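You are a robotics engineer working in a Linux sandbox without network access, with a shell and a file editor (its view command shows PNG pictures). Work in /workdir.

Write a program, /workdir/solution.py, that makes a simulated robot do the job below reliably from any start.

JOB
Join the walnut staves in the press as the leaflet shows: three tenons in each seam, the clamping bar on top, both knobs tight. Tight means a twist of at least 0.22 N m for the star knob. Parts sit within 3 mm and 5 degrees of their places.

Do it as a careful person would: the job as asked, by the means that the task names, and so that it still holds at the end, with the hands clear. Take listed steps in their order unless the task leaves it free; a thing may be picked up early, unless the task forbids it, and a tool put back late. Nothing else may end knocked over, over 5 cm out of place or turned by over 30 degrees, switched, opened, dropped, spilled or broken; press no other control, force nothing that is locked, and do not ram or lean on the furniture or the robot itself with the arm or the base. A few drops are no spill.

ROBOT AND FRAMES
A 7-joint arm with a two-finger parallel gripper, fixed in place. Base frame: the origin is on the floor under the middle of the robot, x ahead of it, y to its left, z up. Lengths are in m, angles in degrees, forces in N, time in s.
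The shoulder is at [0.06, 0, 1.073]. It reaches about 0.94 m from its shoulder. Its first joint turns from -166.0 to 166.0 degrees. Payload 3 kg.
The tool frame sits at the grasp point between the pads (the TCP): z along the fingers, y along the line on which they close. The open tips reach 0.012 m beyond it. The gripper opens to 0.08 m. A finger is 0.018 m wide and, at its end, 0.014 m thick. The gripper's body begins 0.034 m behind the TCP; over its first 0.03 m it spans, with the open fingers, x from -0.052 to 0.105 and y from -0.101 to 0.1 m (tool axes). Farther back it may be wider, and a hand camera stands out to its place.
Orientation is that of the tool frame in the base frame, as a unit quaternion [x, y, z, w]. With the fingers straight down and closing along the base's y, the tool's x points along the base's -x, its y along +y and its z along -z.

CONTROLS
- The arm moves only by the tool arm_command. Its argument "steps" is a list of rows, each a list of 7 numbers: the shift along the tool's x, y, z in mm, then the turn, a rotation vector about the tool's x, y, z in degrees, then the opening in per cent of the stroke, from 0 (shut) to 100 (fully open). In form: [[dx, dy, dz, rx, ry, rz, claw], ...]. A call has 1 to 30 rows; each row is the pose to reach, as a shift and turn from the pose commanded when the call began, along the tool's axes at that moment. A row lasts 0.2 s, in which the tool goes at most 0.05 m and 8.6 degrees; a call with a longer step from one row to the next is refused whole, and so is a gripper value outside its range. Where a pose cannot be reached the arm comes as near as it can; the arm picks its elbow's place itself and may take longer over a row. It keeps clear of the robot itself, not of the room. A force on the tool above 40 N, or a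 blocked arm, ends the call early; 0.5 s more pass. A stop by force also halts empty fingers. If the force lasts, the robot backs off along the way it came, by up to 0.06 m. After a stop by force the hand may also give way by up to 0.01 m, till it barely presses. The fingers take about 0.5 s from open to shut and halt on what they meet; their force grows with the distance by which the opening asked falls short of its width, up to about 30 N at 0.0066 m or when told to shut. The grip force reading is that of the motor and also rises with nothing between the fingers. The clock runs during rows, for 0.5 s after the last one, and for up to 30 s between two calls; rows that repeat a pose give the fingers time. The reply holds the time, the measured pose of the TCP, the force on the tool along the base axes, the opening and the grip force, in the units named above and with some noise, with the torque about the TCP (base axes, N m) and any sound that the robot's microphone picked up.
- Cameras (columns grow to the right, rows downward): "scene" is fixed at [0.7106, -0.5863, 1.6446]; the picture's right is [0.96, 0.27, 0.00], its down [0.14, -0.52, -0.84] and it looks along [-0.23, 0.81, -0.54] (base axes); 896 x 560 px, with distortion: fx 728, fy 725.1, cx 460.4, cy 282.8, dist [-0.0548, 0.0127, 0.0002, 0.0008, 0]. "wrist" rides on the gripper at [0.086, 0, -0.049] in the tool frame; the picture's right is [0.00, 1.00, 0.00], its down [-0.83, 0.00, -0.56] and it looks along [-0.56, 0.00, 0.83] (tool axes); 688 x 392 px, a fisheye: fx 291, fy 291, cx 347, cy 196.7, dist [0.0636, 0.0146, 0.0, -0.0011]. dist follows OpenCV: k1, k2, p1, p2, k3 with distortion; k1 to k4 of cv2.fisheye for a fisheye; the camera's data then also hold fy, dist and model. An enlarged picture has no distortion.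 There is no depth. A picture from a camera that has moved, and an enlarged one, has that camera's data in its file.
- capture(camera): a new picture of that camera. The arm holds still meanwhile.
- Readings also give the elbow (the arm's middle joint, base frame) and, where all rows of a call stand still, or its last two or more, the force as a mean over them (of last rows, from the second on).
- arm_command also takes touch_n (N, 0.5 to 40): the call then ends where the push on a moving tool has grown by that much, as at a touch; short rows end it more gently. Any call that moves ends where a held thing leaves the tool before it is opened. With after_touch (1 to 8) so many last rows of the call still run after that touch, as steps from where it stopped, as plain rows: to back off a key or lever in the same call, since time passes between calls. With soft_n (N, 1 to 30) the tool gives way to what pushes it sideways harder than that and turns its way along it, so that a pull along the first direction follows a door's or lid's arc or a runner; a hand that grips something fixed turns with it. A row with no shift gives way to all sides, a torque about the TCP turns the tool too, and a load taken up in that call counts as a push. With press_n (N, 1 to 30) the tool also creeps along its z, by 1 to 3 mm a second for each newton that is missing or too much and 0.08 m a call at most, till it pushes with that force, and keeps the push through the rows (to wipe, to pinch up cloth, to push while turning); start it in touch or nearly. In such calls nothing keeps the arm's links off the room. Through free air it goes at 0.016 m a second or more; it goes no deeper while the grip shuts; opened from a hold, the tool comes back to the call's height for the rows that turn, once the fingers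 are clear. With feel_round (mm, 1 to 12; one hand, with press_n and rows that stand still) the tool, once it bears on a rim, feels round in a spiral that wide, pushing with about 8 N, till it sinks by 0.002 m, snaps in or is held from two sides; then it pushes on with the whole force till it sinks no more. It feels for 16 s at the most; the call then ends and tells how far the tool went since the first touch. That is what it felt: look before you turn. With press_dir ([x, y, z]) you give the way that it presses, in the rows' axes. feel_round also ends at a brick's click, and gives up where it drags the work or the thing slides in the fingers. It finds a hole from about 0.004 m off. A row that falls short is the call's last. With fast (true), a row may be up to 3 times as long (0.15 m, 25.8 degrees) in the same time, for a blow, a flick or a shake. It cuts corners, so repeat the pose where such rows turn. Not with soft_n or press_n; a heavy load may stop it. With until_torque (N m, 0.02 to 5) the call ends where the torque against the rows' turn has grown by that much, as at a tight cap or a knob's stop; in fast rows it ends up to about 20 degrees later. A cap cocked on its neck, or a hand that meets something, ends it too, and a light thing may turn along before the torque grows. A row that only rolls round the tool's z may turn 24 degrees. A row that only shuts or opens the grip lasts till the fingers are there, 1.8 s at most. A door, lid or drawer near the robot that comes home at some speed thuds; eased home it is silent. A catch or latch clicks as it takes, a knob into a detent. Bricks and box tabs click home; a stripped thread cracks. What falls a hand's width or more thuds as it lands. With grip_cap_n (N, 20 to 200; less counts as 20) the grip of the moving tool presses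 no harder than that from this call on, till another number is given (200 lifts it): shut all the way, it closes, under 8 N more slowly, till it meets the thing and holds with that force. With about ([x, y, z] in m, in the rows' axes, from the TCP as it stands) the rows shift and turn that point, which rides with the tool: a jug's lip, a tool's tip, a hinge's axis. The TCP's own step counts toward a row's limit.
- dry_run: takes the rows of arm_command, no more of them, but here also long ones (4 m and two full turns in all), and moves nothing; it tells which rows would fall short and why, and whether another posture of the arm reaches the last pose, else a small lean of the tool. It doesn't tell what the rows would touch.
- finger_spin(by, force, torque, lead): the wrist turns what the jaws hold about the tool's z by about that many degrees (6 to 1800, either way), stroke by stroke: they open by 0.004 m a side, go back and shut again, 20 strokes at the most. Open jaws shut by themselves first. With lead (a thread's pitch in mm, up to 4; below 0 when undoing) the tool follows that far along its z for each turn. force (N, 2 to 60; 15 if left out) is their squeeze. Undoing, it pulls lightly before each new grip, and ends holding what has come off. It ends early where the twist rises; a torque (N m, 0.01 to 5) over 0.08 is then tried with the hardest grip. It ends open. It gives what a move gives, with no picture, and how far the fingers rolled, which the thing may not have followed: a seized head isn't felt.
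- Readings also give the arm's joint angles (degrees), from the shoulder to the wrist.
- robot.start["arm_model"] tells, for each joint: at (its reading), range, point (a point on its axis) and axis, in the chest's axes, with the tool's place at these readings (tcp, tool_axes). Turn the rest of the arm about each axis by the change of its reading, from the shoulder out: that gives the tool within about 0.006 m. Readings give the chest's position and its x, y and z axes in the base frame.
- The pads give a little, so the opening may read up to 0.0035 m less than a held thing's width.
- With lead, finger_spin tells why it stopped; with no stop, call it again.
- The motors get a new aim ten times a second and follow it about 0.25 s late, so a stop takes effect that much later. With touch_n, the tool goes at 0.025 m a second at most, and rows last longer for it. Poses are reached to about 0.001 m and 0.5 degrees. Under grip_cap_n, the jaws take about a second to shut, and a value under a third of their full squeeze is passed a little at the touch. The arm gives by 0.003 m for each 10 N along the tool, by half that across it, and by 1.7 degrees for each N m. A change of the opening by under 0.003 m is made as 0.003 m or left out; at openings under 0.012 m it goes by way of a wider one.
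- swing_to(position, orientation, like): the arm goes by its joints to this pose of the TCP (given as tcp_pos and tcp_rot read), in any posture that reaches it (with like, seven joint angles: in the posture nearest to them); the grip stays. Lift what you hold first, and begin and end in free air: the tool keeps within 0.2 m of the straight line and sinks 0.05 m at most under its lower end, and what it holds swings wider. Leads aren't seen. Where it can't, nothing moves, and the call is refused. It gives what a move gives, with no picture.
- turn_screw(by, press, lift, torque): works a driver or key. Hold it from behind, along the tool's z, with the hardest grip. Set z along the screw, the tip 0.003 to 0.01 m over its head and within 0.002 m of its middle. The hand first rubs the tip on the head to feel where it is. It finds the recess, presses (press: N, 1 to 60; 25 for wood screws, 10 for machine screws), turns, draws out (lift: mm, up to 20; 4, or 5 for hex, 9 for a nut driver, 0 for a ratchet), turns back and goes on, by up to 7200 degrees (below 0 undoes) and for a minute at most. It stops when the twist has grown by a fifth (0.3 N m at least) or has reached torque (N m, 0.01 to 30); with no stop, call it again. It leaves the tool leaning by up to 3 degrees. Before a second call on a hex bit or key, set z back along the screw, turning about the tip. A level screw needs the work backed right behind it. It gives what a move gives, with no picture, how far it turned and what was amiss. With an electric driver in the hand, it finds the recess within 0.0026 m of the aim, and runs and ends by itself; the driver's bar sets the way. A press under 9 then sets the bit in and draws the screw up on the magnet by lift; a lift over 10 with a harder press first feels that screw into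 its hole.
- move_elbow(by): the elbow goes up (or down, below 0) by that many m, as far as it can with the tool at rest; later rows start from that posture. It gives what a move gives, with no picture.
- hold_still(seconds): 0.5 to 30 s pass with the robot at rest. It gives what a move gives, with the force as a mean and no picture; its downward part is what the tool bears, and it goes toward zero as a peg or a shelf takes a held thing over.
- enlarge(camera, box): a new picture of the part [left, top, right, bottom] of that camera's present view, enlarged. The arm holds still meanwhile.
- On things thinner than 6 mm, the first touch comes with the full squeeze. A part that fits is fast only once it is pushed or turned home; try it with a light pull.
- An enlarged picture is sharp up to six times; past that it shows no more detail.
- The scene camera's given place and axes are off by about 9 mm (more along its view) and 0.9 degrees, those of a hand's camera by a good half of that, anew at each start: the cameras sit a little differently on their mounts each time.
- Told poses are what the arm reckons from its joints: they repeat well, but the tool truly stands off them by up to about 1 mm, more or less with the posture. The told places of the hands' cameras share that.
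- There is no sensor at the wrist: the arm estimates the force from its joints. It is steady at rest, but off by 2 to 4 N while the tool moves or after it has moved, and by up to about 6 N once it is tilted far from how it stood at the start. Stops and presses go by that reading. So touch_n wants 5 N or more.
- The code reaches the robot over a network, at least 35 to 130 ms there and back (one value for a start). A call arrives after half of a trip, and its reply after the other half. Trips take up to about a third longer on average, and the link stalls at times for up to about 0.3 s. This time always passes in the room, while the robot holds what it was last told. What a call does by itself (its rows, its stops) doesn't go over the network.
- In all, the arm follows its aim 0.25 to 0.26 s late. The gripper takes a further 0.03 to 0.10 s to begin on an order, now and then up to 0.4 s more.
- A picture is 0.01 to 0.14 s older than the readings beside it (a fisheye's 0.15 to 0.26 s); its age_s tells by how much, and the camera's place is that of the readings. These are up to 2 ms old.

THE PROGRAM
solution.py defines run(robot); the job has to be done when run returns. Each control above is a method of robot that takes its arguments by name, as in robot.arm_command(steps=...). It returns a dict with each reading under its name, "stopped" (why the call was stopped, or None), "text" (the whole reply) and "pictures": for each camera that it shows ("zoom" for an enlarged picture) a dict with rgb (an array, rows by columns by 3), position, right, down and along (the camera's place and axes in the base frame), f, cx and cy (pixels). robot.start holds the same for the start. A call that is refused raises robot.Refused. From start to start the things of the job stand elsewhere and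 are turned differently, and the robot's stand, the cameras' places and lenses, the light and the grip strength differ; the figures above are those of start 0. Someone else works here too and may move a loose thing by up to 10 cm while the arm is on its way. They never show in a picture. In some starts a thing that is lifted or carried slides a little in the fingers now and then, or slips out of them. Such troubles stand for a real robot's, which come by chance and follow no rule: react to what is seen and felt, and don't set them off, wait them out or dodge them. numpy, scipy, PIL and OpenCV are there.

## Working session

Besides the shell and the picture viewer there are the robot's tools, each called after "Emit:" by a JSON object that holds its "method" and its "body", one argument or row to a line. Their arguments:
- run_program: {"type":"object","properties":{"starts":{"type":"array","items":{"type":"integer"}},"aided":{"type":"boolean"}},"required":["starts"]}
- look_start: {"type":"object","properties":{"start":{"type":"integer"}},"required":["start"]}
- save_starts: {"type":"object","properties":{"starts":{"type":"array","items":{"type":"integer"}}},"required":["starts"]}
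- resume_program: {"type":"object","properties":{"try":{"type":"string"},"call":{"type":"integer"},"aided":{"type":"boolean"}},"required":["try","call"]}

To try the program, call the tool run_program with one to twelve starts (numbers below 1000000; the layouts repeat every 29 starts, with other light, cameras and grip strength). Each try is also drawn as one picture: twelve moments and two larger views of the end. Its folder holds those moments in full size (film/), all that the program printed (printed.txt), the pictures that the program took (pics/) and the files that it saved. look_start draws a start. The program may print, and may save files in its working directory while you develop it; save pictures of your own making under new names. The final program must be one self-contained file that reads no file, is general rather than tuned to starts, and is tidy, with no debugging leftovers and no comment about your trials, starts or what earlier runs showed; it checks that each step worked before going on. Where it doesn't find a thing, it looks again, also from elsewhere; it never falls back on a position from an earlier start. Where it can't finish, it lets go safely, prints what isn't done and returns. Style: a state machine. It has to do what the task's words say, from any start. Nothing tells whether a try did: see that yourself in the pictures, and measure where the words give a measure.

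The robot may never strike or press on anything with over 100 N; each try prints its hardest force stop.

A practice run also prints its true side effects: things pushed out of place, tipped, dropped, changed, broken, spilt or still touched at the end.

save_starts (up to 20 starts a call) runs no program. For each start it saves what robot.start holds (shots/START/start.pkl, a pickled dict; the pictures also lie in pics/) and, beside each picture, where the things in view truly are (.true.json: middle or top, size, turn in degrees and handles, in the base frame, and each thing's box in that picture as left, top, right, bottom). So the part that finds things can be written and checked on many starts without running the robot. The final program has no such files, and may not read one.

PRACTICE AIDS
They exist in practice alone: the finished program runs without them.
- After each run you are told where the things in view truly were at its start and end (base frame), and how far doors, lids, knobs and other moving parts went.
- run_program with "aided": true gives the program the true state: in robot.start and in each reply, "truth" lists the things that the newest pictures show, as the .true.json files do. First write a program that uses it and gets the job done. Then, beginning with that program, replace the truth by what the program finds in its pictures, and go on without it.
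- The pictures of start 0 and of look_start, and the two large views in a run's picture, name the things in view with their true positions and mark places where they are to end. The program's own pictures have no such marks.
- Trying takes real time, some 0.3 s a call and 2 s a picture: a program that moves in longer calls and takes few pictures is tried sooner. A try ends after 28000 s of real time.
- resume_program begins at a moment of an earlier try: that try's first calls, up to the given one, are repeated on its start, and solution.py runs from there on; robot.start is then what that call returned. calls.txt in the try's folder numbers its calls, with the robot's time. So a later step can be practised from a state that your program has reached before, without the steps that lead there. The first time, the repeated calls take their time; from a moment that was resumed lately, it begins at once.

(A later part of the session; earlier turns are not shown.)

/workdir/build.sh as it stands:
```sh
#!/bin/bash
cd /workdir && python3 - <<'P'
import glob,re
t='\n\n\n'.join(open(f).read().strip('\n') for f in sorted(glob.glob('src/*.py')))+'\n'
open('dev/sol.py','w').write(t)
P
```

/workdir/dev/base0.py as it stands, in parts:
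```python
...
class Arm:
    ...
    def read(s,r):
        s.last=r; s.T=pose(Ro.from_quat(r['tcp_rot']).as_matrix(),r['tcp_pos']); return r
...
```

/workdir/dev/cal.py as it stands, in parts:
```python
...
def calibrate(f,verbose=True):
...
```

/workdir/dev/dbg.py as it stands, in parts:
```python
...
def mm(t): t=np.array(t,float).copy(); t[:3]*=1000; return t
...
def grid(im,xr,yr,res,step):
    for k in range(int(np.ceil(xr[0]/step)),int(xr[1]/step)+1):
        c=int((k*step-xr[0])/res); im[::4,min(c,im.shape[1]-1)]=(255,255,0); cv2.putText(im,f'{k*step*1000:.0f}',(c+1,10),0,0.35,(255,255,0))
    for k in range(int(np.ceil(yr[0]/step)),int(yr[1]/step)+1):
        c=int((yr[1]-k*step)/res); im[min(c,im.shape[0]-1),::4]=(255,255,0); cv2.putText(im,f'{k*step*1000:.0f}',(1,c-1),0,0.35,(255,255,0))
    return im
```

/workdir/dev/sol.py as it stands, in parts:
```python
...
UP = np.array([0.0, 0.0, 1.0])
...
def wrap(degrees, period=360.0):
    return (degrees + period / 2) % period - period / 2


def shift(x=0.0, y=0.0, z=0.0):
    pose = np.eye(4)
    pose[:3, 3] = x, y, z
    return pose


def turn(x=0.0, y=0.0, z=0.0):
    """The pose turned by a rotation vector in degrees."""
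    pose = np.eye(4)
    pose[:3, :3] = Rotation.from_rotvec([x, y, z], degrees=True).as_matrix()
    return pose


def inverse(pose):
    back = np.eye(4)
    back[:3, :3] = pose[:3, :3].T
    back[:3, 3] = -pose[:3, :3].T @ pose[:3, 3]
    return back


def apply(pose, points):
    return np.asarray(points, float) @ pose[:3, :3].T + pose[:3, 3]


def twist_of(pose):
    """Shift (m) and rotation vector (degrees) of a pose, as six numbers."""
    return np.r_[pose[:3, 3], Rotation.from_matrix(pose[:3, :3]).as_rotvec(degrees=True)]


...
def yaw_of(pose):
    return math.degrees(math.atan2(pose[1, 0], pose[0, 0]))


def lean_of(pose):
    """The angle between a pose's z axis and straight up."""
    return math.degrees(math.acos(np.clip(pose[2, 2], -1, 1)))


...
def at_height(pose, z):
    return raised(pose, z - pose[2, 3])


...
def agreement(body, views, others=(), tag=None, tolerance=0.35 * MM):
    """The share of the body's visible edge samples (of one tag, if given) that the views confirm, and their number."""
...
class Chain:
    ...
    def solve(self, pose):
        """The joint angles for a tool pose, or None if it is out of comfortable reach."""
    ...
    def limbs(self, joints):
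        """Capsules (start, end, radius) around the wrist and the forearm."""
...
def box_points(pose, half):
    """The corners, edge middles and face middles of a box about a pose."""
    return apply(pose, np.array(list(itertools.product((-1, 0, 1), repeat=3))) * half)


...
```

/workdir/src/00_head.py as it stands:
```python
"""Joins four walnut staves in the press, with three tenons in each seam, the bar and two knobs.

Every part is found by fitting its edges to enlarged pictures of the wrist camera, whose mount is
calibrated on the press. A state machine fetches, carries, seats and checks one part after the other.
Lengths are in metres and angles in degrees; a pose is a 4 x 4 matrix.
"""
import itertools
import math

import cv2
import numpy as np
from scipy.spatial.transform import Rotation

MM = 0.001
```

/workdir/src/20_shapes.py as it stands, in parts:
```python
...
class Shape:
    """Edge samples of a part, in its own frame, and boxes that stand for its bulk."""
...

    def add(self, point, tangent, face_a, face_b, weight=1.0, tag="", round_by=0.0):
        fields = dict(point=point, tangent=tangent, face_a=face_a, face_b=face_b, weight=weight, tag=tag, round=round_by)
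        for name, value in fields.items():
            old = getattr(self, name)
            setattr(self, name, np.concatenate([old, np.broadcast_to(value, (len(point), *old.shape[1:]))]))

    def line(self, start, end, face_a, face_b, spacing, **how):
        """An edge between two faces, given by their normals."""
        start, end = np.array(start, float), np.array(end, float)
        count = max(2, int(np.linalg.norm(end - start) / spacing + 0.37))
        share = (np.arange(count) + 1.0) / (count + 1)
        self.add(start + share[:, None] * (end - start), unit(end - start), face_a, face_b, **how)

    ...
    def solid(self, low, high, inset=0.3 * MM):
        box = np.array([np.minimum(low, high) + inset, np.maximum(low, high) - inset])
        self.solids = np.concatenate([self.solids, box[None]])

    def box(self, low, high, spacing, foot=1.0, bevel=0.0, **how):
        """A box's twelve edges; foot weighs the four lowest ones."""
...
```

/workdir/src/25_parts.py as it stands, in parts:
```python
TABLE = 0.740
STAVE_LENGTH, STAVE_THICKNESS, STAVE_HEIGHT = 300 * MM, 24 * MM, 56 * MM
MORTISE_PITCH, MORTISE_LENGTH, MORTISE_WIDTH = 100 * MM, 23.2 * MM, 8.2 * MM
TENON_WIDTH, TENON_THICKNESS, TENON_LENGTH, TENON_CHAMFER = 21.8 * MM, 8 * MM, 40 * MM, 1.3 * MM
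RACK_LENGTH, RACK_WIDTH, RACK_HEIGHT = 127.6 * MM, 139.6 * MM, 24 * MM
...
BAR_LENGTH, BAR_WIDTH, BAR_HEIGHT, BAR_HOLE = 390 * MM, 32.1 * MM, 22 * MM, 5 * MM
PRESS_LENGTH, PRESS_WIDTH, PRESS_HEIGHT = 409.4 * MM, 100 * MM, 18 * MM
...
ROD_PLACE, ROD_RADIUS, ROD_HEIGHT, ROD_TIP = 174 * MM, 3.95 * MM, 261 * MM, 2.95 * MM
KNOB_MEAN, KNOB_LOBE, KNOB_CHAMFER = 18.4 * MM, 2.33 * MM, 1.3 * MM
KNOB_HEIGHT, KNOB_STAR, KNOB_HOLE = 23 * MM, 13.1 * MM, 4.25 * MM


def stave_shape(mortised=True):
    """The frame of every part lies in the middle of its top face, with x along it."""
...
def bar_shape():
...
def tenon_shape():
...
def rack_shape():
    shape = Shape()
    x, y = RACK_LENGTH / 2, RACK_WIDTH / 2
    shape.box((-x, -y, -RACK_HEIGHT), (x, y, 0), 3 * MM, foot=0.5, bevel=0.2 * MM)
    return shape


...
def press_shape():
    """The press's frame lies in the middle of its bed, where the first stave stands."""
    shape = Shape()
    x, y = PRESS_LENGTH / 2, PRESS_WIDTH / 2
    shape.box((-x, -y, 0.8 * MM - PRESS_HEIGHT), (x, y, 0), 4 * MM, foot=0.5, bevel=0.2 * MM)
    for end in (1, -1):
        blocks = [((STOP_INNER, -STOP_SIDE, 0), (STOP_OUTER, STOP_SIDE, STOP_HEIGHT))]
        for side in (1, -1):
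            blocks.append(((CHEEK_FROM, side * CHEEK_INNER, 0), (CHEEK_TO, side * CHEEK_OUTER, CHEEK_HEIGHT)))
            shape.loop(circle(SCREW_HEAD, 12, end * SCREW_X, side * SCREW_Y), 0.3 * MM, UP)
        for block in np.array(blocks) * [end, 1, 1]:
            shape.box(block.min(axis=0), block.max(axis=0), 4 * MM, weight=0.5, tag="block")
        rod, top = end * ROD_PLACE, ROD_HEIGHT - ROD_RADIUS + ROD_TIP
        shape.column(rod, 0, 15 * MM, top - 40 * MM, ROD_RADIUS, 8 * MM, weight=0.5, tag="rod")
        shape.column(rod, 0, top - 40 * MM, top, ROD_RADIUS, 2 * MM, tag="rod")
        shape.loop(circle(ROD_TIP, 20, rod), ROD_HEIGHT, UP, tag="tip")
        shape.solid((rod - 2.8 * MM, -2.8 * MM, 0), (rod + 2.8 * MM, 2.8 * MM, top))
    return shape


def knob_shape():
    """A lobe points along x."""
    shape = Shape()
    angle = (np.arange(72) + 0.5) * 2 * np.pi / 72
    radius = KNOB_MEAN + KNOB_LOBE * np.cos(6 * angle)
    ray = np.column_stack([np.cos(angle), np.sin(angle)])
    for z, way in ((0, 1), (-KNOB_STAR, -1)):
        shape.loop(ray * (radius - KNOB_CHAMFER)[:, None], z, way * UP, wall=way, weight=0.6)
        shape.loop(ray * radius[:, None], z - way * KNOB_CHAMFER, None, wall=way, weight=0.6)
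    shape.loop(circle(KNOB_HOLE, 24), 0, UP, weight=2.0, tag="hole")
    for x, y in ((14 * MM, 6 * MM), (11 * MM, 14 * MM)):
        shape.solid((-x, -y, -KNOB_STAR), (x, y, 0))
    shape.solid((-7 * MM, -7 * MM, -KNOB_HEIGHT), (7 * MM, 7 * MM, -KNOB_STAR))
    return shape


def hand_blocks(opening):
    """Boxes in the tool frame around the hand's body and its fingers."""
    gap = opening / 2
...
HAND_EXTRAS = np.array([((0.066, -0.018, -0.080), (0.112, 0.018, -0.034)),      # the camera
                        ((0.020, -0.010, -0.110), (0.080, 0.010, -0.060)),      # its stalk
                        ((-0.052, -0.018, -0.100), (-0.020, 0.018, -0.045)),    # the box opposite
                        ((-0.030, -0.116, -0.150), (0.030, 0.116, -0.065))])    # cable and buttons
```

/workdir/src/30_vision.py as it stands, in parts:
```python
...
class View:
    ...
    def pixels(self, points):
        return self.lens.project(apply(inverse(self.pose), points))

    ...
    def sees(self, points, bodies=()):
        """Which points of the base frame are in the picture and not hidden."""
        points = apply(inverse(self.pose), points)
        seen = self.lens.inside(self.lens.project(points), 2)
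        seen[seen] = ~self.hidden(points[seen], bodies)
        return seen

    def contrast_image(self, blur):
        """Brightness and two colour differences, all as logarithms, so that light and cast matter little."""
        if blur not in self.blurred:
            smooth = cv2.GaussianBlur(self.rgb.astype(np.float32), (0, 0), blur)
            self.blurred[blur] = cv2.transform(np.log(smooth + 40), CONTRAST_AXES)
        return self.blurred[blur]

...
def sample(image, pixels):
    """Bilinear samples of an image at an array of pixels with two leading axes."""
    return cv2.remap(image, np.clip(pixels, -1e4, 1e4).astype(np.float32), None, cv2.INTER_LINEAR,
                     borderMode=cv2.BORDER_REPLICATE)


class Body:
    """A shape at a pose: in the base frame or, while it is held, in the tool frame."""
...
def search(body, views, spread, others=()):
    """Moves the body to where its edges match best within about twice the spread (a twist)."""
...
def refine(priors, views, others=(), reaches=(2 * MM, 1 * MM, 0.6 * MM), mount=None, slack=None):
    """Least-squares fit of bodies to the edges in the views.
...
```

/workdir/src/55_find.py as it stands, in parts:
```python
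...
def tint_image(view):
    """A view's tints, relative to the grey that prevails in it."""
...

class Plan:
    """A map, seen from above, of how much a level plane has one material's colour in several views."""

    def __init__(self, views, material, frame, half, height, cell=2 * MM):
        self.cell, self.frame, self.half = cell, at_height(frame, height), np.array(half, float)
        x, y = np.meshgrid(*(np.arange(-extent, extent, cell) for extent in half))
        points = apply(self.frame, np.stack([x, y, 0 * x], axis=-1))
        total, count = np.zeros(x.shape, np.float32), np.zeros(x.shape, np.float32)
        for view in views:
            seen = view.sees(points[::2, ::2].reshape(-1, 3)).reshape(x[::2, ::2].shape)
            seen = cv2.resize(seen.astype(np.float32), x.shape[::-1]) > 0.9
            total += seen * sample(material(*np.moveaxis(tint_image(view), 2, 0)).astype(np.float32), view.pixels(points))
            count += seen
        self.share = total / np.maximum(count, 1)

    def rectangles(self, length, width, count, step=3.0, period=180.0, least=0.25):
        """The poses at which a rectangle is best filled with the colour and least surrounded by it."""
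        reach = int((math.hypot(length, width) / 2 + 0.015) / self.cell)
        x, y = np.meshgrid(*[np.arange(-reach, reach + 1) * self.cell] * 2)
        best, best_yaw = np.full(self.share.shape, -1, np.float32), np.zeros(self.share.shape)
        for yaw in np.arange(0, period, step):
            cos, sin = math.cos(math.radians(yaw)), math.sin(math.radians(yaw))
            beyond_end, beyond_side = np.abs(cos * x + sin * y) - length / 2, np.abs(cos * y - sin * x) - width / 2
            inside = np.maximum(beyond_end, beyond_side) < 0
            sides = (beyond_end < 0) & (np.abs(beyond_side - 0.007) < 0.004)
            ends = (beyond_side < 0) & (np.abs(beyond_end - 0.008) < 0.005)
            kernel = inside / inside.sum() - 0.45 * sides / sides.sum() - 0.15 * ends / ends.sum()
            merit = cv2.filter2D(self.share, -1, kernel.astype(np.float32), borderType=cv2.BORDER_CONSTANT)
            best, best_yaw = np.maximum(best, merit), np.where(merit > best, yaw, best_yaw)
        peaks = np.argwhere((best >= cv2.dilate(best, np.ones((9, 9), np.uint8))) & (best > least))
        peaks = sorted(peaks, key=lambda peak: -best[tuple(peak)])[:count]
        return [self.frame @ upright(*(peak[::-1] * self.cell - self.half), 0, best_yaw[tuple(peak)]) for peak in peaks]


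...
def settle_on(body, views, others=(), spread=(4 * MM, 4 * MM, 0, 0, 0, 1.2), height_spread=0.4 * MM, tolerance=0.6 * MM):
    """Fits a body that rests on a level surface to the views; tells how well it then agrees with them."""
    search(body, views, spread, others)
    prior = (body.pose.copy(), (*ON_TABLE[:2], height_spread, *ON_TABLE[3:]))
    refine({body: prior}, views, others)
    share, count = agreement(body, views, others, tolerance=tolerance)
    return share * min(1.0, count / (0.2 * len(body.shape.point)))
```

View /workdir/view/a.png

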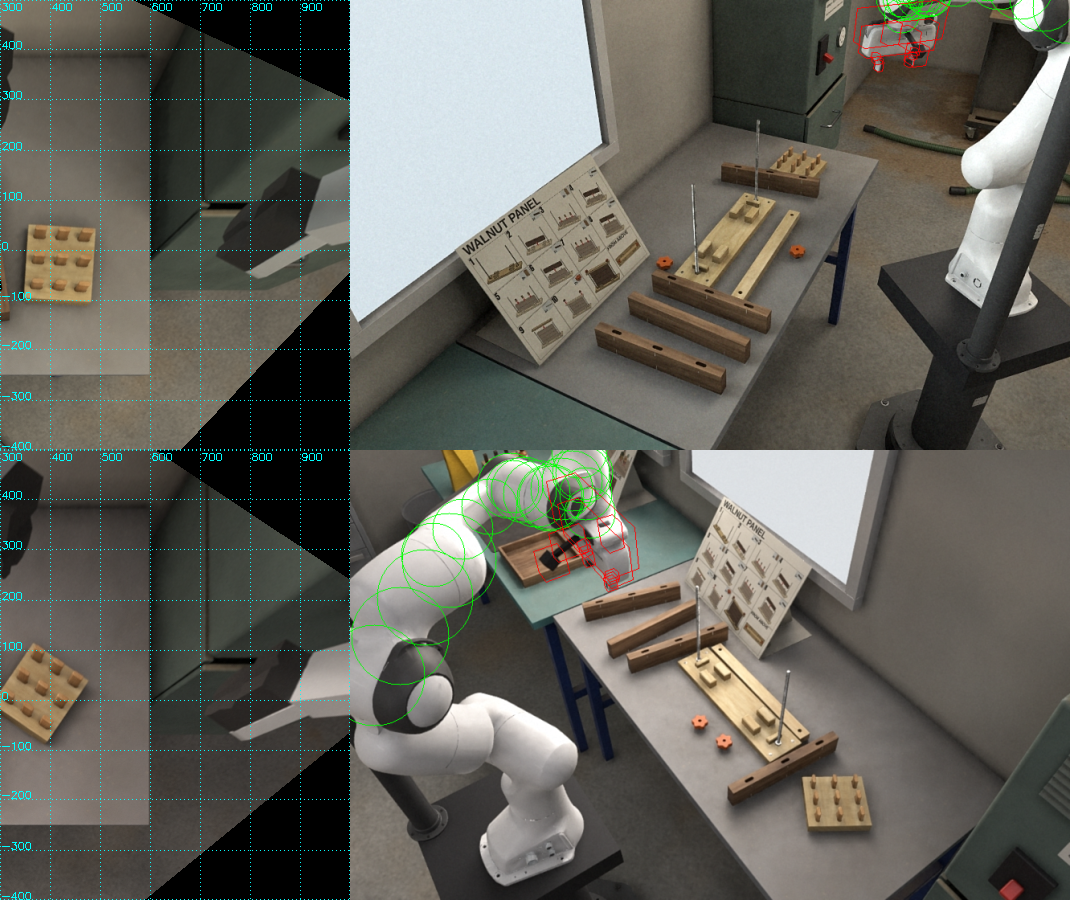

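```bash
cd /workdir; python3 - <<'E'
import re
p='src/20_shapes.py'; t=open(p).read()
t=t.replace('''    def add(self, point,''','''    @functools.cached_property
    def bulk(self):
        """Boxes that enclose the part."""
        return np.array([[self.point.min(axis=0), self.point.max(axis=0)]])

    def add(self, point,''')
open(p,'w').write(t)
p='src/00_head.py'; t=open(p).read()
t=t.replace('import itertools','import functools\nimport itertools')
open(p,'w').write(t)
p='src/25_parts.py'; t=open(p).read()
t=t.replace('''        shape.solid((rod - 2.8 * MM, -2.8 * MM, 0), (rod + 2.8 * MM, 2.8 * MM, top))
    return shape
''','''        shape.solid((rod - 2.8 * MM, -2.8 * MM, 0), (rod + 2.8 * MM, 2.8 * MM, top))
    is_rod = shape.solids[:, 1, 2] > ROD_HEIGHT / 2
    shape.bulk = shape.solids + np.where(is_rod, 1.5 * MM, 0.3 * MM)[:, None, None] * [[-1], [1]]
    return shape


def leaflet_shape():
    """The leaning board with its printed grid. Its frame lies in the middle of its foot, with y up the page."""
    shape = Shape()
    x, y, rim = LEAFLET_WIDTH / 2, LEAFLET_HEIGHT, 7 * MM
    for across in (-x, x):
        shape.line((across, 0, 0), (across, y, 0), UP, UP, 5 * MM)
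    for up in (0, y):
        shape.line((-x, up, 0), (x, up, 0), UP, UP, 5 * MM)
    for across in np.linspace(rim - x, x - rim, 5)[1:-1]:
        shape.line((across, rim, 0), (across, LEAFLET_GRID, 0), UP, UP, 8 * MM, weight=0.6)
    for up in np.linspace(rim, LEAFLET_GRID, 4)[1:]:
        shape.line((rim - x, up, 0), (x - rim, up, 0), UP, UP, 8 * MM, weight=0.6)
    shape.solid((-x, 0, -4 * MM), (x, y, -1 * MM))
    shape.bulk = np.array([[(-x - 3 * MM, 0, -0.12), (x + 3 * MM, y, 3 * MM)]])
    return shape
''')
t=t.replace('''KNOB_HEIGHT, KNOB_STAR, KNOB_HOLE = 23 * MM, 13.1 * MM, 4.25 * MM
''','''KNOB_HEIGHT, KNOB_STAR, KNOB_HOLE = 23 * MM, 13.1 * MM, 4.25 * MM
LEAFLET_WIDTH, LEAFLET_HEIGHT, LEAFLET_GRID, LEAFLET_RISE = 420 * MM, 299 * MM, 271 * MM, 60.0
''')
t=t.replace('''    shape.solid((-7 * MM, -7 * MM, -KNOB_HEIGHT), (7 * MM, 7 * MM, -KNOB_STAR))
''','''    shape.solid((-7 * MM, -7 * MM, -KNOB_HEIGHT), (7 * MM, 7 * MM, -KNOB_STAR))
    shape.bulk = np.array([[(*shape.point.min(axis=0)[:2], -KNOB_HEIGHT), shape.point.max(axis=0)]])
''')
open(p,'w').write(t)

p='src/55_find.py'; t=open(p).read()
old=t[t.index('class Plan:'):t.index('    def rectangles')]
new='''class Plan:
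    """A map, seen from above, of where something of one material may stand between two heights."""

    def __init__(self, views, material, frame, half, heights, cell=2 * MM):
        self.cell, self.frame, self.half = cell, at_height(frame, max(heights)), np.array(half, float)
        x, y = np.meshgrid(*(np.arange(-extent, extent, cell) for extent in half))
        self.points = apply(self.frame, np.stack([x, y, 0 * x], axis=-1))
        total, count = np.zeros(x.shape, np.float32), np.zeros(x.shape, np.float32)
        for view in views:
            seen = view.sees(self.points[::3, ::3].reshape(-1, 3)).reshape(x[::3, ::3].shape)
            seen = cv2.resize(seen.astype(np.float32), x.shape[::-1]) > 0.9
            colour = material(*np.moveaxis(tint_image(view), 2, 0)).astype(np.float32)
            levels = [sample(colour, view.pixels(self.points + (height - max(heights)) * UP)) for height in heights]
            total += seen * (levels[-1] + 2 * np.min(levels, axis=0)) / 3
            count += seen
        self.share = total / np.maximum(count, 1)

    def blank(self, body):
        """Takes the place of a known body off the map."""
        low, high = body.shape.bulk[0, :, :2]
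        local = apply(inverse(body.pose), self.points)[..., :2]
        self.share[np.all((local > low) & (local < high), axis=-1)] = 0

'''
t=t.replace(old,new)
open(p,'w').write(t)

p='src/30_vision.py'; t=open(p).read()
t+='''

def lock_on(view, body, spread):
    """Gives the view the slack with which the body appears where the picture shows it."""
    seen = Body(body.shape, body.pose.copy())
    search(seen, [view], spread)
    refine({seen: (seen.pose.copy(), [10 * MM] * 3 + [0.7, 0.7, 2.0])}, [view], reaches=(3 * MM, 1.5 * MM))
    view.slack = inverse(view.told) @ body.pose @ inverse(seen.pose) @ view.pose @ inverse(view.mount.error)
'''
open(p,'w').write(t)
E
cat > src/45_room.py <<'E'
# ---------------------------------------------------------------- keeping clear


class Blocks:
    """Boxes at any angle, made from pairs of a pose and boxes (low, high) in its frame."""

    def __init__(self, placed):
        self.centre = np.vstack([apply(pose, boxes.mean(axis=1)) for pose, boxes in placed])
        self.half = np.vstack([(boxes[:, 1] - boxes[:, 0]) / 2 for _, boxes in placed])
        self.axes = np.vstack([np.tile(pose[:3, :3], (len(boxes), 1, 1)) for pose, boxes in placed])

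    def gaps_to_points(self, points):
        """For each point, the distance to the nearest box."""
        local = np.einsum("mki,nmk->nmi", self.axes, points[:, None] - self.centre)
        return np.linalg.norm(np.maximum(np.abs(local) - self.half, 0), axis=2).min(axis=1)

    def gaps_to_boxes(self, pose, boxes):
        """For each box in the pose's frame, the gap to the nearest box along the best separating axis."""
        mine, theirs = (boxes[:, 1] - boxes[:, 0])[:, None] / 2, self.half
        turned = pose[:3, :3].T @ self.axes
        size = np.abs(turned)
        apart = apply(inverse(pose), self.centre) - boxes.mean(axis=1)[:, None]
        my_faces = np.abs(apart) - mine - np.einsum("mij,mj->mi", size, theirs)
        their_faces = np.abs(np.einsum("nmi,mij->nmj", apart, turned)) - theirs - np.einsum("ni,mij->nmj", mine[:, 0], size)
        one, two = [1, 2, 0], [2, 0, 1]
        edges = (np.abs(apart[..., two, None] * turned[:, one] - apart[..., one, None] * turned[:, two])
                 - mine[..., one, None] * size[:, two] - mine[..., two, None] * size[:, one]
                 - theirs[:, None, one] * size[..., two] - theirs[:, None, two] * size[..., one])
        length = np.sqrt(np.maximum(1 - turned ** 2, 0))
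        edges = np.where(length > 0.05, edges / np.maximum(length, 0.05), -1.0)
        return np.maximum(np.maximum(my_faces, their_faces).max(axis=2), edges.max(axis=(2, 3))).min(axis=1)


class Room:
    """Tells whether the arm, with what it holds, keeps clear of some bodies."""

    def __init__(self, chain, bodies):
        self.chain = chain
        self.blocks = Blocks([(body.pose, body.shape.bulk) for body in bodies])

    def hand_gap(self, tool, opening):
        """The room that is left round the hand; the fingers need less of it than its body."""
        gaps = self.blocks.gaps_to_boxes(tool, np.vstack([hand_blocks(opening), HAND_EXTRAS]))
        return min(gaps[0] - HAND_MARGIN, gaps[1:-len(HAND_EXTRAS)].min(), gaps[-len(HAND_EXTRAS):].min() - HAND_MARGIN)

    def body_gap(self, pose, shape):
        return self.blocks.gaps_to_boxes(pose, shape.bulk).min()

    def limb_gap(self, tool):
        """The room that is left round the wrist and the forearm; negative for a pose out of reach."""
        joints = self.chain.solve(tool)
        if joints is None:
            return -1.0
        balls = np.vstack([np.column_stack([np.linspace(start, end, 6), np.full(6, radius)])
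                           for start, end, radius in self.chain.limbs(joints)])
        return (self.blocks.gaps_to_points(balls[:, :3]) - balls[:, 3]).min() - LIMB_MARGIN

    def admits(self, tools, opening, load=None, gap=1 * MM):
        """Whether all the tool poses are in reach and leave the gap."""
        return (all(self.hand_gap(tool, opening) >= gap for tool in tools)
                and (load is None or all(self.body_gap(tool @ load.pose, load.shape) >= gap for tool in tools))
                and all(self.limb_gap(tool) >= min(gap, 5 * MM) for tool in tools))


HAND_MARGIN, LIMB_MARGIN = 3 * MM, 6 * MM
E
cat > src/60_bench.py <<'E'
# ---------------------------------------------------------------- the bench and what is on it


class Kind:
    """A sort of part: its shape, size, colour, and the turn about its upright after which it looks the same."""

    def __init__(self, name, shape, size, material, period=180.0):
        self.name, self.shape, self.material, self.period = name, shape, material, period
        self.length, self.width, self.height = size


STAVE_SIZE = (STAVE_LENGTH, STAVE_THICKNESS, STAVE_HEIGHT)
FIRST_STAVE = Kind("first outer stave", stave_shape(), STAVE_SIZE, walnut)
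INNER_STAVE = Kind("inner stave", stave_shape(), STAVE_SIZE, walnut)
LAST_STAVE = Kind("last outer stave", stave_shape(mortised=False), STAVE_SIZE, walnut)
TENON = Kind("tenon", tenon_shape(), (TENON_WIDTH, TENON_THICKNESS, TENON_LENGTH), walnut)
BAR = Kind("bar", bar_shape(), (BAR_LENGTH, BAR_WIDTH, BAR_HEIGHT), maple)
KNOB = Kind("knob", knob_shape(), (2 * KNOB_MEAN, 2 * KNOB_MEAN, KNOB_HEIGHT), orange, 60.0)
RACK = Kind("rack", rack_shape(), (RACK_LENGTH, RACK_WIDTH, RACK_HEIGHT), maple)
STAVES = (FIRST_STAVE, INNER_STAVE, LAST_STAVE)

# The bench and its surroundings in the press's frame, whose y points away from the robot.
BENCH_LOW, BENCH_HIGH = np.array([-0.6, -0.25]), np.array([0.6, 0.385])
SURROUNDINGS = np.array([((-1.5, -0.27, -0.5), (0.62, 0.6, -PRESS_HEIGHT)),    # the top
                         ((-1.5, -0.27, -0.5), (-0.68, 0.6, 0.05)),            # things on the next bench
                         ((-1.5, 0.35, -0.5), (1.5, 0.6, 1.5)),                # the wall and the window
                         ((0.65, -0.03, -0.5), (1.2, 0.6, 1.0))])              # the extractor
LEAFLET_NEAR = shift(-0.335, 0.163, -PRESS_HEIGHT) @ turn(x=LEAFLET_RISE)


class Part(Body):
    def __init__(self, kind, pose):
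        super().__init__(kind.shape, pose)
        self.kind = kind

    def middle(self):
        return self.pose @ shift(z=-self.kind.height / 2)

    def outline(self, margin=0.0):
        return box_points(self.middle(), np.array([self.kind.length, self.kind.width, self.kind.height]) / 2 + margin)


def obstacle(pose, boxes):
    """A body that is only kept clear of."""
    shape = Shape()
    shape.bulk = np.array(boxes)
    return Body(shape, pose)


def find_parts(kind, count, views, frame, half, known):
    """Up to count parts of a kind that stand on the bench within half of the frame, the clearest first."""
    top = TABLE + kind.height
    plan = Plan(views, kind.material, frame, half, (top - 0.6 * kind.height, top))
    for body in known:
        if body.shape.solids.size and lean_of(body.pose) < 5:
            plan.blank(body)
    found = []
    for _ in range(count):
        trials = []
        for pose in plan.rectangles(kind.length, kind.width, 4, period=kind.period):
            part = Part(kind, pose)
            spread = (4 * MM, 4 * MM, 0, 0, 0, 15.0 if kind is KNOB else 150 * MM / part.shape.radius * 1.5)
            trials.append((settle_on(part, views, [*known, *found], spread, tolerance=1 * MM), part))
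            if trials[-1][0] > 0.85:
                break
        quality, part = max(trials, key=lambda trial: trial[0], default=(0, None))
        if quality < 0.55:
            break
        part.quality = quality
        found.append(part)
        plan.blank(part)
    return found


def brightness(view, points):
    return sample(view.contrast_image(0.7), view.pixels(points))[..., 0]


def mortise_darkness(stave, views, others):
    """How much darker than the wood a stave's top is at the places of mortises (as a logarithm)."""
    places = MORTISE_PITCH * np.arange(-1, 2)[:, None] + np.array([0, 4, -4, 25, -25]) * MM
    points = apply(stave.pose, places[..., None] * [1, 0, 0])
    steps = []
    for view in views:
        light = brightness(view, points)
        seen = view.sees(points.reshape(-1, 3) + 1 * MM * UP, others).reshape(places.shape).all(axis=1)
        steps += list((light[:, 3:].mean(axis=1) - light[:, :3].mean(axis=1))[seen])
    return float(np.median(steps)) if steps else math.nan
E
./build.sh
cat > dev/t_survey.py <<'E'
from cal import *
L=pickle.load(open('dev/layouts.pkl','rb'))
def err(p,T):
    c=p.middle()[:3,3]; t=min(T,key=lambda t:np.linalg.norm(c-t['centre'])); return t['name'][:5],np.round((c-t['centre'])*1000,1),round(wrap(yaw_of(p.pose)-t['yaw'],p.kind.period),1)
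for f in sys.argv[1:]:
    V,eyes,arm,press=calibrate(f,False); T=L[int(f.split('start')[1])%29][1]
    S=[v for v in V if v.on_wrist][-9:-6]; print(f)
    known=[press]; F=press.pose@shift(0,0.067)
    for kind,n in ((LAST_STAVE,4),(RACK,1),(BAR,1),(KNOB,2)):
        t=time.time(); parts=find_parts(kind,n,S,F,(0.62,0.34),known); known+=parts
        for p in parts: print('  ',kind.name,round(p.quality,2),*(err(p,T) if kind is not RACK else [mm(twist_of(inverse(press.pose)@p.pose))]),round(mortise_darkness(p,S,[k for k in known if k is not p]),2) if kind is LAST_STAVE else '')
        print('   t',round(time.time()-t,1),len(parts),'of',n)
    lf=Body(leaflet_shape(),press.pose@LEAFLET_NEAR)
E
python3 dev/t_survey.py runs/008_*
```

```text
runs/008_start0
   last outer stave 0.87 inner [-1.3 -0.6  0.2] 0.5 0.91
   last outer stave 0.97 outer [-0.4 -2.6  0.4] 0.3 1.31
   last outer stave 0.83 inner [-9.5 -9.7  0. ] 0.3 0.58
   last outer stave 0.89 outer [-0.4 -2.9  0.2] 0.6 -0.02
   t 2.5 4 of 4
   rack 0.77 [374.492  50.059   6.122   0.01   -0.002  92.133] 
   t 1.3 1 of 1
   bar 0.95 maple [-1.7 -1.4 -0.2] 0.5 
   t 1.1 1 of 1
   knob 0.7 star  [-0.7 -1.8  0.7] -0.3 
   knob 0.64 star  [-1.  -0.8  0.8] 0.4 
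   t 1.0 2 of 2
runs/008_start19
   last outer stave 0.94 outer [-1.3 -0.5 -0.9] -0.1 -0.0
   last outer stave 0.88 inner [-0.   0.2 -0.1] 0.2 1.07
   last outer stave 0.98 outer [-0.9 -0.6 -0.7] 0.1 1.22
   last outer stave 0.95 inner [-3.3 -0.8 -0.2] 0.3 1.04
   t 2.3 4 of 4
   rack 0.78 [374.591   4.08    6.131  -0.03   -0.038 145.635] 
   t 1.2 1 of 1
   bar 0.86 maple [-1.5 -0.   0.1] 0.5 
   t 1.1 1 of 1
   t 0.8 0 of 2
runs/008_start22
   last outer stave 0.88 outer [-9.3  7.9 -0.2] 0.3 0.42
   last outer stave 1.0 inner [-0.4 -0.8 -0.2] 0.2 1.08
   last outer stave 0.97 inner [-0.2 -0.8 -0. ] 0.4 0.9
   last outer stave 0.99 outer [ 0.3 -0.8 -0.2] 0.1 0.0
   t 2.5 4 of 4
   rack 0.8 [399.826  56.821   5.767  -0.003  -0.012  97.554] 
   t 1.3 1 of 1
   bar 0.99 maple [-0.1 -0.7 -0.3] 0.3 
   t 1.2 1 of 1
   knob 0.76 star  [ 0.8 -0.8  0.6] 0.2 
   knob 0.73 star  [ 0.6 -1.1  0.6] 0.1 
   t 1.1 2 of 2
runs/008_start3
   last outer stave 0.99 inner [-0.2  0.4 -0.3] -0.0 0.86
   last outer stave 0.97 outer [-0.6 -0.2 -0.6] -0.1 0.92
   last outer stave 0.96 inner [ 0.1 -0.4 -0.2] 0.3 0.84
   last outer stave 0.87 outer [-12.6 -10.8  -0.5] -0.5 -0.04
   t 2.7 4 of 4
   rack 0.87 [413.424 -38.676   6.087  -0.035  -0.074 176.276] 
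   t 1.2 1 of 1
   bar 0.94 maple [ 0.1 -0.5 -0. ] 0.2 
   t 1.2 1 of 1
   knob 0.65 star  [-0.8  0.2  0.4] -0.4 
   t 1.1 1 of 2
runs/008_start5
   last outer stave 0.93 outer [ 0.8  0.7 -0.2] 0.0 0.01
   last outer stave 0.89 inner [-0.   0.7 -0.4] 0.0 0.87
   last outer stave 0.87 outer [ 0.8  0.7 -0.1] 0.5 0.97
   last outer stave 0.96 inner [ 0.7  0.5 -0. ] 0.0 0.81
   t 2.7 4 of 4
   rack 0.83 [337.645   9.773   6.07   -0.044  -0.079 166.594] 
   t 1.4 1 of 1
   bar 0.71 maple [ 0.6 -0.3  0.3] -0.1 
   t 1.2 1 of 1
   t 0.9 0 of 2
runs/008_start9
   last outer stave 0.97 inner [ 0.2 -0.4 -0.5] -0.2 0.86
   last outer stave 0.98 inner [ 1.  -1.5 -0.2] 0.2 0.95
   last outer stave 0.99 outer [-0.4 -1.2 -0. ] -0.2 0.85
   last outer stave 0.85 outer [-13.8  17.6  -0.3] -0.5 -0.05
   t 2.7 4 of 4
   rack 0.83 [ 397.647 -124.551    6.007    0.042   -0.025    3.226] 
   t 1.3 1 of 1
   bar 0.99 maple [ 0.6 -0.8 -0.2] -0.1 
   t 1.2 1 of 1
   knob 0.66 star  [ 1.2 -0.7  0.3] 0.7 
   knob 0.65 star  [ 0.5 -0.8  0.4] -0.5 
   t 1.0 2 of 2
```

```bash
cd /workdir; python3 - <<'E'
p='src/60_bench.py'; t=open(p).read()
old=t[t.index('def find_parts'):t.index('def brightness')]
new='''def fit_standing(part, views, others, doubt=4 * MM, tolerance=0.6 * MM):
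    """Fits a part that stands on a level surface to the views; tells how well it then agrees with them."""
    turning = min(math.degrees(doubt / part.shape.radius), part.kind.period / 4)
    search(part, views, (doubt, doubt, 0, 0, 0, turning), others)
    if part.kind.length > 4 * part.kind.width:
        refine({part: (part.pose.copy(), STANDING)}, views, others, reaches=(2 * MM,))
        search(part, views, (3 * doubt, 0, 0, 0, 0, 0), others)
    refine({part: (part.pose.copy(), STANDING)}, views, others)
    share, count = agreement(part, views, others, tolerance=tolerance)
    return share * min(1.0, count / (0.15 * len(part.shape.point)))


STANDING = (20 * MM, 20 * MM, 0.4 * MM, 0.08, 0.08, 10.0)


def find_parts(kind, count, views, frame, half, known):
    """Up to count parts of a kind that stand on the bench within half of the frame, the clearest first."""
    top = TABLE + kind.height
    plan = Plan(views, kind.material, frame, half, (top - 0.5 * kind.height, top))
    for body in known:
        plan.blank(body)
    found = []
    for _ in range(count):
        trials = []
        for pose in plan.rectangles(kind.length, kind.width, 4, kind.period):
            part = Part(kind, pose)
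            quality = fit_standing(part, views, [*known, *found], tolerance=1 * MM)
            trials.append((1.0 if kind is KNOB else quality, part))
            if trials[-1][0] > 0.85:
                break
        quality, part = max(trials, key=lambda trial: trial[0], default=(0, None))
        if quality < 0.55:
            break
        part.quality = quality
        found.append(part)
        plan.blank(part)
    return found


'''
t=t.replace(old,new)
t=t.replace("(2 * KNOB_MEAN, 2 * KNOB_MEAN, KNOB_HEIGHT)","(34 * MM, 34 * MM, KNOB_HEIGHT)")
t+='''

def tick_points(stave, lower):
    """Sample points across the places of a stave's six upper or lower chalk ticks: tick, height, offset."""
    side, place, height, offset = np.meshgrid((1, -1), (-1, 0, 1), np.linspace(3, 10, 8), np.linspace(-4, 4, 41), indexing="ij")
    points = np.stack([place * MORTISE_PITCH + offset * MM, side * STAVE_THICKNESS / 2,
                       height * MM - STAVE_HEIGHT if lower else -height * MM], axis=-1)
    return apply(stave.pose, points.reshape(6, 8, 41, 3))


def tick_contrasts(stave, view, others, lower):
    """How much each of the upper or lower chalk ticks that the view shows would stand out."""
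    contrasts = []
    for points in tick_points(stave, lower):
        if view.sees(points[::7, ::20].reshape(-1, 3), [stave, *others]).all():
            profile = brightness(view, points).mean(axis=0)
            contrasts.append(float(np.max(profile[12:29] - (profile[4:21] + profile[20:37]) / 2)))
    return contrasts
'''
open(p,'w').write(t)
p='src/55_find.py'; t=open(p).read()
t=t.replace("def rectangles(self, length, width, count, step=3.0, period=180.0, least=0.25):","def rectangles(self, length, width, count, period=180.0, least=0.25):")
t=t.replace("for yaw in np.arange(0, period, step):","for yaw in np.arange(0, period, math.degrees(0.018 / length)):")
t=t.replace('''        low, high = body.shape.bulk[0, :, :2]
        local = apply(inverse(body.pose), self.points)[..., :2]
        self.share[np.all((local > low) & (local < high), axis=-1)] = 0
''','''        low, high = body.shape.bulk[0, :, :2]
        local = apply(inverse(body.pose), self.points)[..., :2]
        if lean_of(body.pose) < 10:
            self.share[np.all((local > low) & (local < high), axis=-1)] = 0
''')
open(p,'w').write(t)
E
./build.sh
cat > dev/t_survey.py <<'E'
from cal import *
L=pickle.load(open('dev/layouts.pkl','rb'))
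def err(p,T):
    c=p.middle()[:3,3]; t=min(T,key=lambda t:np.linalg.norm(c-t['centre'])); return t['name'][:5],np.round((c-t['centre'])*1000,1),round(wrap(yaw_of(p.pose)-t['yaw'],p.kind.period),1)
for f in sys.argv[1:]:
    V,eyes,arm,press=calibrate(f,False); T=L[int(f.split('start')[1])%29][1]
    S=[v for v in V if v.on_wrist][-9:-6]; print(f)
    known=[press]; F=press.pose@shift(0,0.067)
    lf=Body(leaflet_shape(),press.pose@LEAFLET_NEAR)
    for kind,n in ((LAST_STAVE,4),(RACK,1),(BAR,1),(KNOB,2)):
        t=time.time(); parts=find_parts(kind,n,S,F,(0.62,0.34),known); known+=parts
        for p in parts:
            oth=[k for k in known if k is not p]; x=''
            if kind is LAST_STAVE:
                d=mortise_darkness(p,S,oth)
                if d>0.25: p.kind,p.shape=INNER_STAVE,INNER_STAVE.shape; fit_standing(p,S,oth)
                x=(round(d,2),[np.round(sum([tick_contrasts(p,v,oth,lo) for v in S],[]),2).tolist() for lo in (0,1)])
            print('  ',kind.name[:5],round(p.quality,2),*(err(p,T) if kind is not RACK else [mm(twist_of(inverse(press.pose)@p.pose))]),x)
        if len(parts)<n: print('   t',round(time.time()-t,1),len(parts),'of',n)
E
python3 dev/t_survey.py runs/008_*
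```

```text
runs/008_start0
   last  0.87 inner [-1.3 -0.6  0. ] 0.5 (0.91, [[0.13, 0.08, 0.03, 0.03, 0.02, 0.01], [0.15, 0.06, 0.03, 0.04, 0.01, 0.0]])
   last  0.95 outer [-0.4 -3.   1.2] 0.3 (1.31, [[0.01, 0.01, 0.0, 0.13, 0.09, 0.06], [0.0, -0.0, -0.0, 0.0, 0.0, 0.0]])
   last  0.96 inner [ 0.3 -3.5  0.5] 0.2 (1.31, [[], []])
   last  0.63 inner [-35.8 -58.3   0.2] 0.4 (-0.0, [[0.01, 0.0, 0.0], [-0.0, 0.0, 0.0, 0.0, 0.0]])
   rack 0.71 [363.51   49.744   5.972   0.007  -0.008  92.203] 
   bar 0.95 maple [-1.6 -1.3 -0.5] 0.5 
   knob 1.0 star  [-1.  -0.8  0.8] 0.5 
   knob 1.0 star  [-0.8 -1.9  0.7] -0.4 
runs/008_start19
   last  0.94 outer [-1.1 -0.3 -1.4] -0.1 (-0.0, [[0.0, 0.0, 0.0, 0.0, 0.0], [0.02, 0.01, 0.01, 0.16, 0.11, 0.07]])
   last  0.88 inner [ 0.   0.1 -0.4] 0.2 (1.07, [[0.16, 0.12, 0.05, 0.01, 0.01, 0.0], [0.17, 0.09, 0.02, 0.01, 0.01, 0.0]])
   last  0.99 outer [-0.7 -0.3 -1.6] 0.1 (1.22, [[0.01, 0.0, 0.0, 0.16, 0.13, 0.07], [0.0, 0.0, -0.0, 0.0, 0.0, 0.0]])
   last  0.96 inner [-3.3 -0.7 -0.4] 0.3 (1.04, [[0.1, 0.09, 0.05], [0.08, 0.05, 0.04]])
   rack 0.78 [374.59    4.073   6.137  -0.029  -0.038 145.64 ] 
   bar 0.86 maple [-1.6 -0.   0.3] 0.5 
   knob 1.0 star  [-1.7  0.5  0.6] 1.5 
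   knob 1.0 star  [-0.4 -0.8  0.4] -0.2 
runs/008_start22
   last  0.99 outer [-0.  -0.2 -0.4] 0.3 (1.19, [[0.02, 0.01, 0.0, 0.26, 0.21, 0.13], [0.0, 0.01, 0.0, 0.02, 0.0, 0.01]])
   last  1.0 inner [-0.1 -0.8 -0.5] 0.2 (1.08, [[0.15, 0.09, 0.06], [0.09, 0.12, 0.04]])
   last  0.97 inner [-0.  -0.9 -0.2] 0.4 (0.9, [[0.25, 0.23, 0.18, 0.22], [0.13, 0.15, 0.17, 0.19, 0.2]])
   last  0.99 outer [ 0.4 -0.8 -0.2] 0.1 (0.0, [[0.02, 0.0, 0.02], [0.14, 0.11, 0.06, 0.24, 0.17]])
   rack 0.79 [399.824  56.821   5.764  -0.003  -0.011  97.555] 
   bar 0.99 maple [-0.  -0.7 -0.5] 0.3 
   knob 1.0 star  [ 0.8 -0.8  0.6] 0.2 
   knob 1.0 star  [ 0.7 -1.1  0.6] 0.1 
runs/008_start3
   last  0.97 outer [-0.8  0.  -1.3] -0.1 (0.92, [[0.02, 0.01, 0.0, 0.17, 0.14, 0.08], [0.01, 0.0, 0.0, 0.0, 0.01, 0.0]])
   last  0.99 inner [ 0.   0.4 -0.7] -0.0 (0.87, [[0.14, 0.1, 0.05, 0.01, 0.01, 0.0], [0.14, 0.07, 0.03, 0.01, 0.01, 0.0]])
   last  0.98 inner [ 0.   0.  -0.7] 0.3 (0.84, [[0.07, 0.05, 0.03, 0.11], [0.08, 0.03, 0.02, 0.09]])
   last  0.99 outer [-0.2  1.  -0.9] -0.5 (0.01, [[0.0, 0.0, 0.0], [0.06, 0.03, 0.02, 0.17, 0.13, 0.08]])
   rack 0.86 [413.42  -38.666   6.083  -0.035  -0.073 176.28 ] 
   bar 0.94 maple [ 0.1 -0.5 -0.1] 0.2 
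   knob 1.0 star  [-0.1  0.3  0.4] 0.4 
   knob 1.0 star  [-0.8  0.2  0.4] -0.6 
runs/008_start5
   last  0.96 outer [ 0.9  0.8 -0.4] 0.0 (0.01, [[0.0, 0.01, 0.0, 0.01], [0.03, 0.01, 0.01, 0.18, 0.14, 0.08]])
   last  0.87 outer [ 0.9  0.8 -0.4] 0.5 (0.97, [[0.02, 0.01, 0.01, 0.2, 0.2, 0.14], [0.02, -0.0, 0.0, 0.01, 0.01, 0.01]])
   last  0.92 inner [ 1.2  0.5 -0.8] 0.0 (0.87, [[0.18, 0.18, 0.09, -0.0, 0.01, 0.01], [0.17, 0.09, 0.04, 0.01, -0.0, 0.01]])
   last  0.96 inner [ 1.   0.9 -0.5] 0.0 (0.81, [[0.13, 0.11, 0.07], [0.1, 0.07, 0.05]])
   rack 0.83 [337.649   9.779   6.071  -0.044  -0.079 166.596] 
   bar 0.72 maple [ 0.5 -0.2  0.5] -0.1 
   knob 1.0 star  [ 0.6 -0.3  0.8] 0.6 
   knob 1.0 star  [1.7 0.7 0.7] 0.4 
runs/008_start9
   last  0.98 inner [ 1.3 -1.5 -0.3] 0.2 (0.95, [[0.02, 0.01, 0.0], [0.02, 0.01, 0.01]])
   last  0.97 inner [ 0.2 -0.7 -1. ] -0.2 (0.87, [[0.2, 0.14, 0.08, 0.0, 0.0, 0.0], [0.19, 0.1, 0.05, 0.01, 0.01, 0.0]])
   last  0.99 outer [-0.2 -1.3 -0.2] -0.2 (0.85, [[0.17, 0.2, 0.15, 0.1], [0.0, 0.0, 0.0, 0.0]])
   last  0.97 outer [ 1.  -1.6 -0.4] -0.5 (0.01, [[0.0, 0.0, 0.0, 0.0], [0.06, 0.03, 0.02, 0.19, 0.14, 0.09]])
   rack 0.83 [ 397.652 -124.552    6.009    0.042   -0.026    3.22 ] 
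   bar 0.99 maple [ 0.7 -0.8 -0.3] -0.1 
   knob 1.0 star  [ 0.5 -0.8  0.4] -0.5 
   knob 1.0 star  [ 1.2 -0.7  0.3] 0.7 
```

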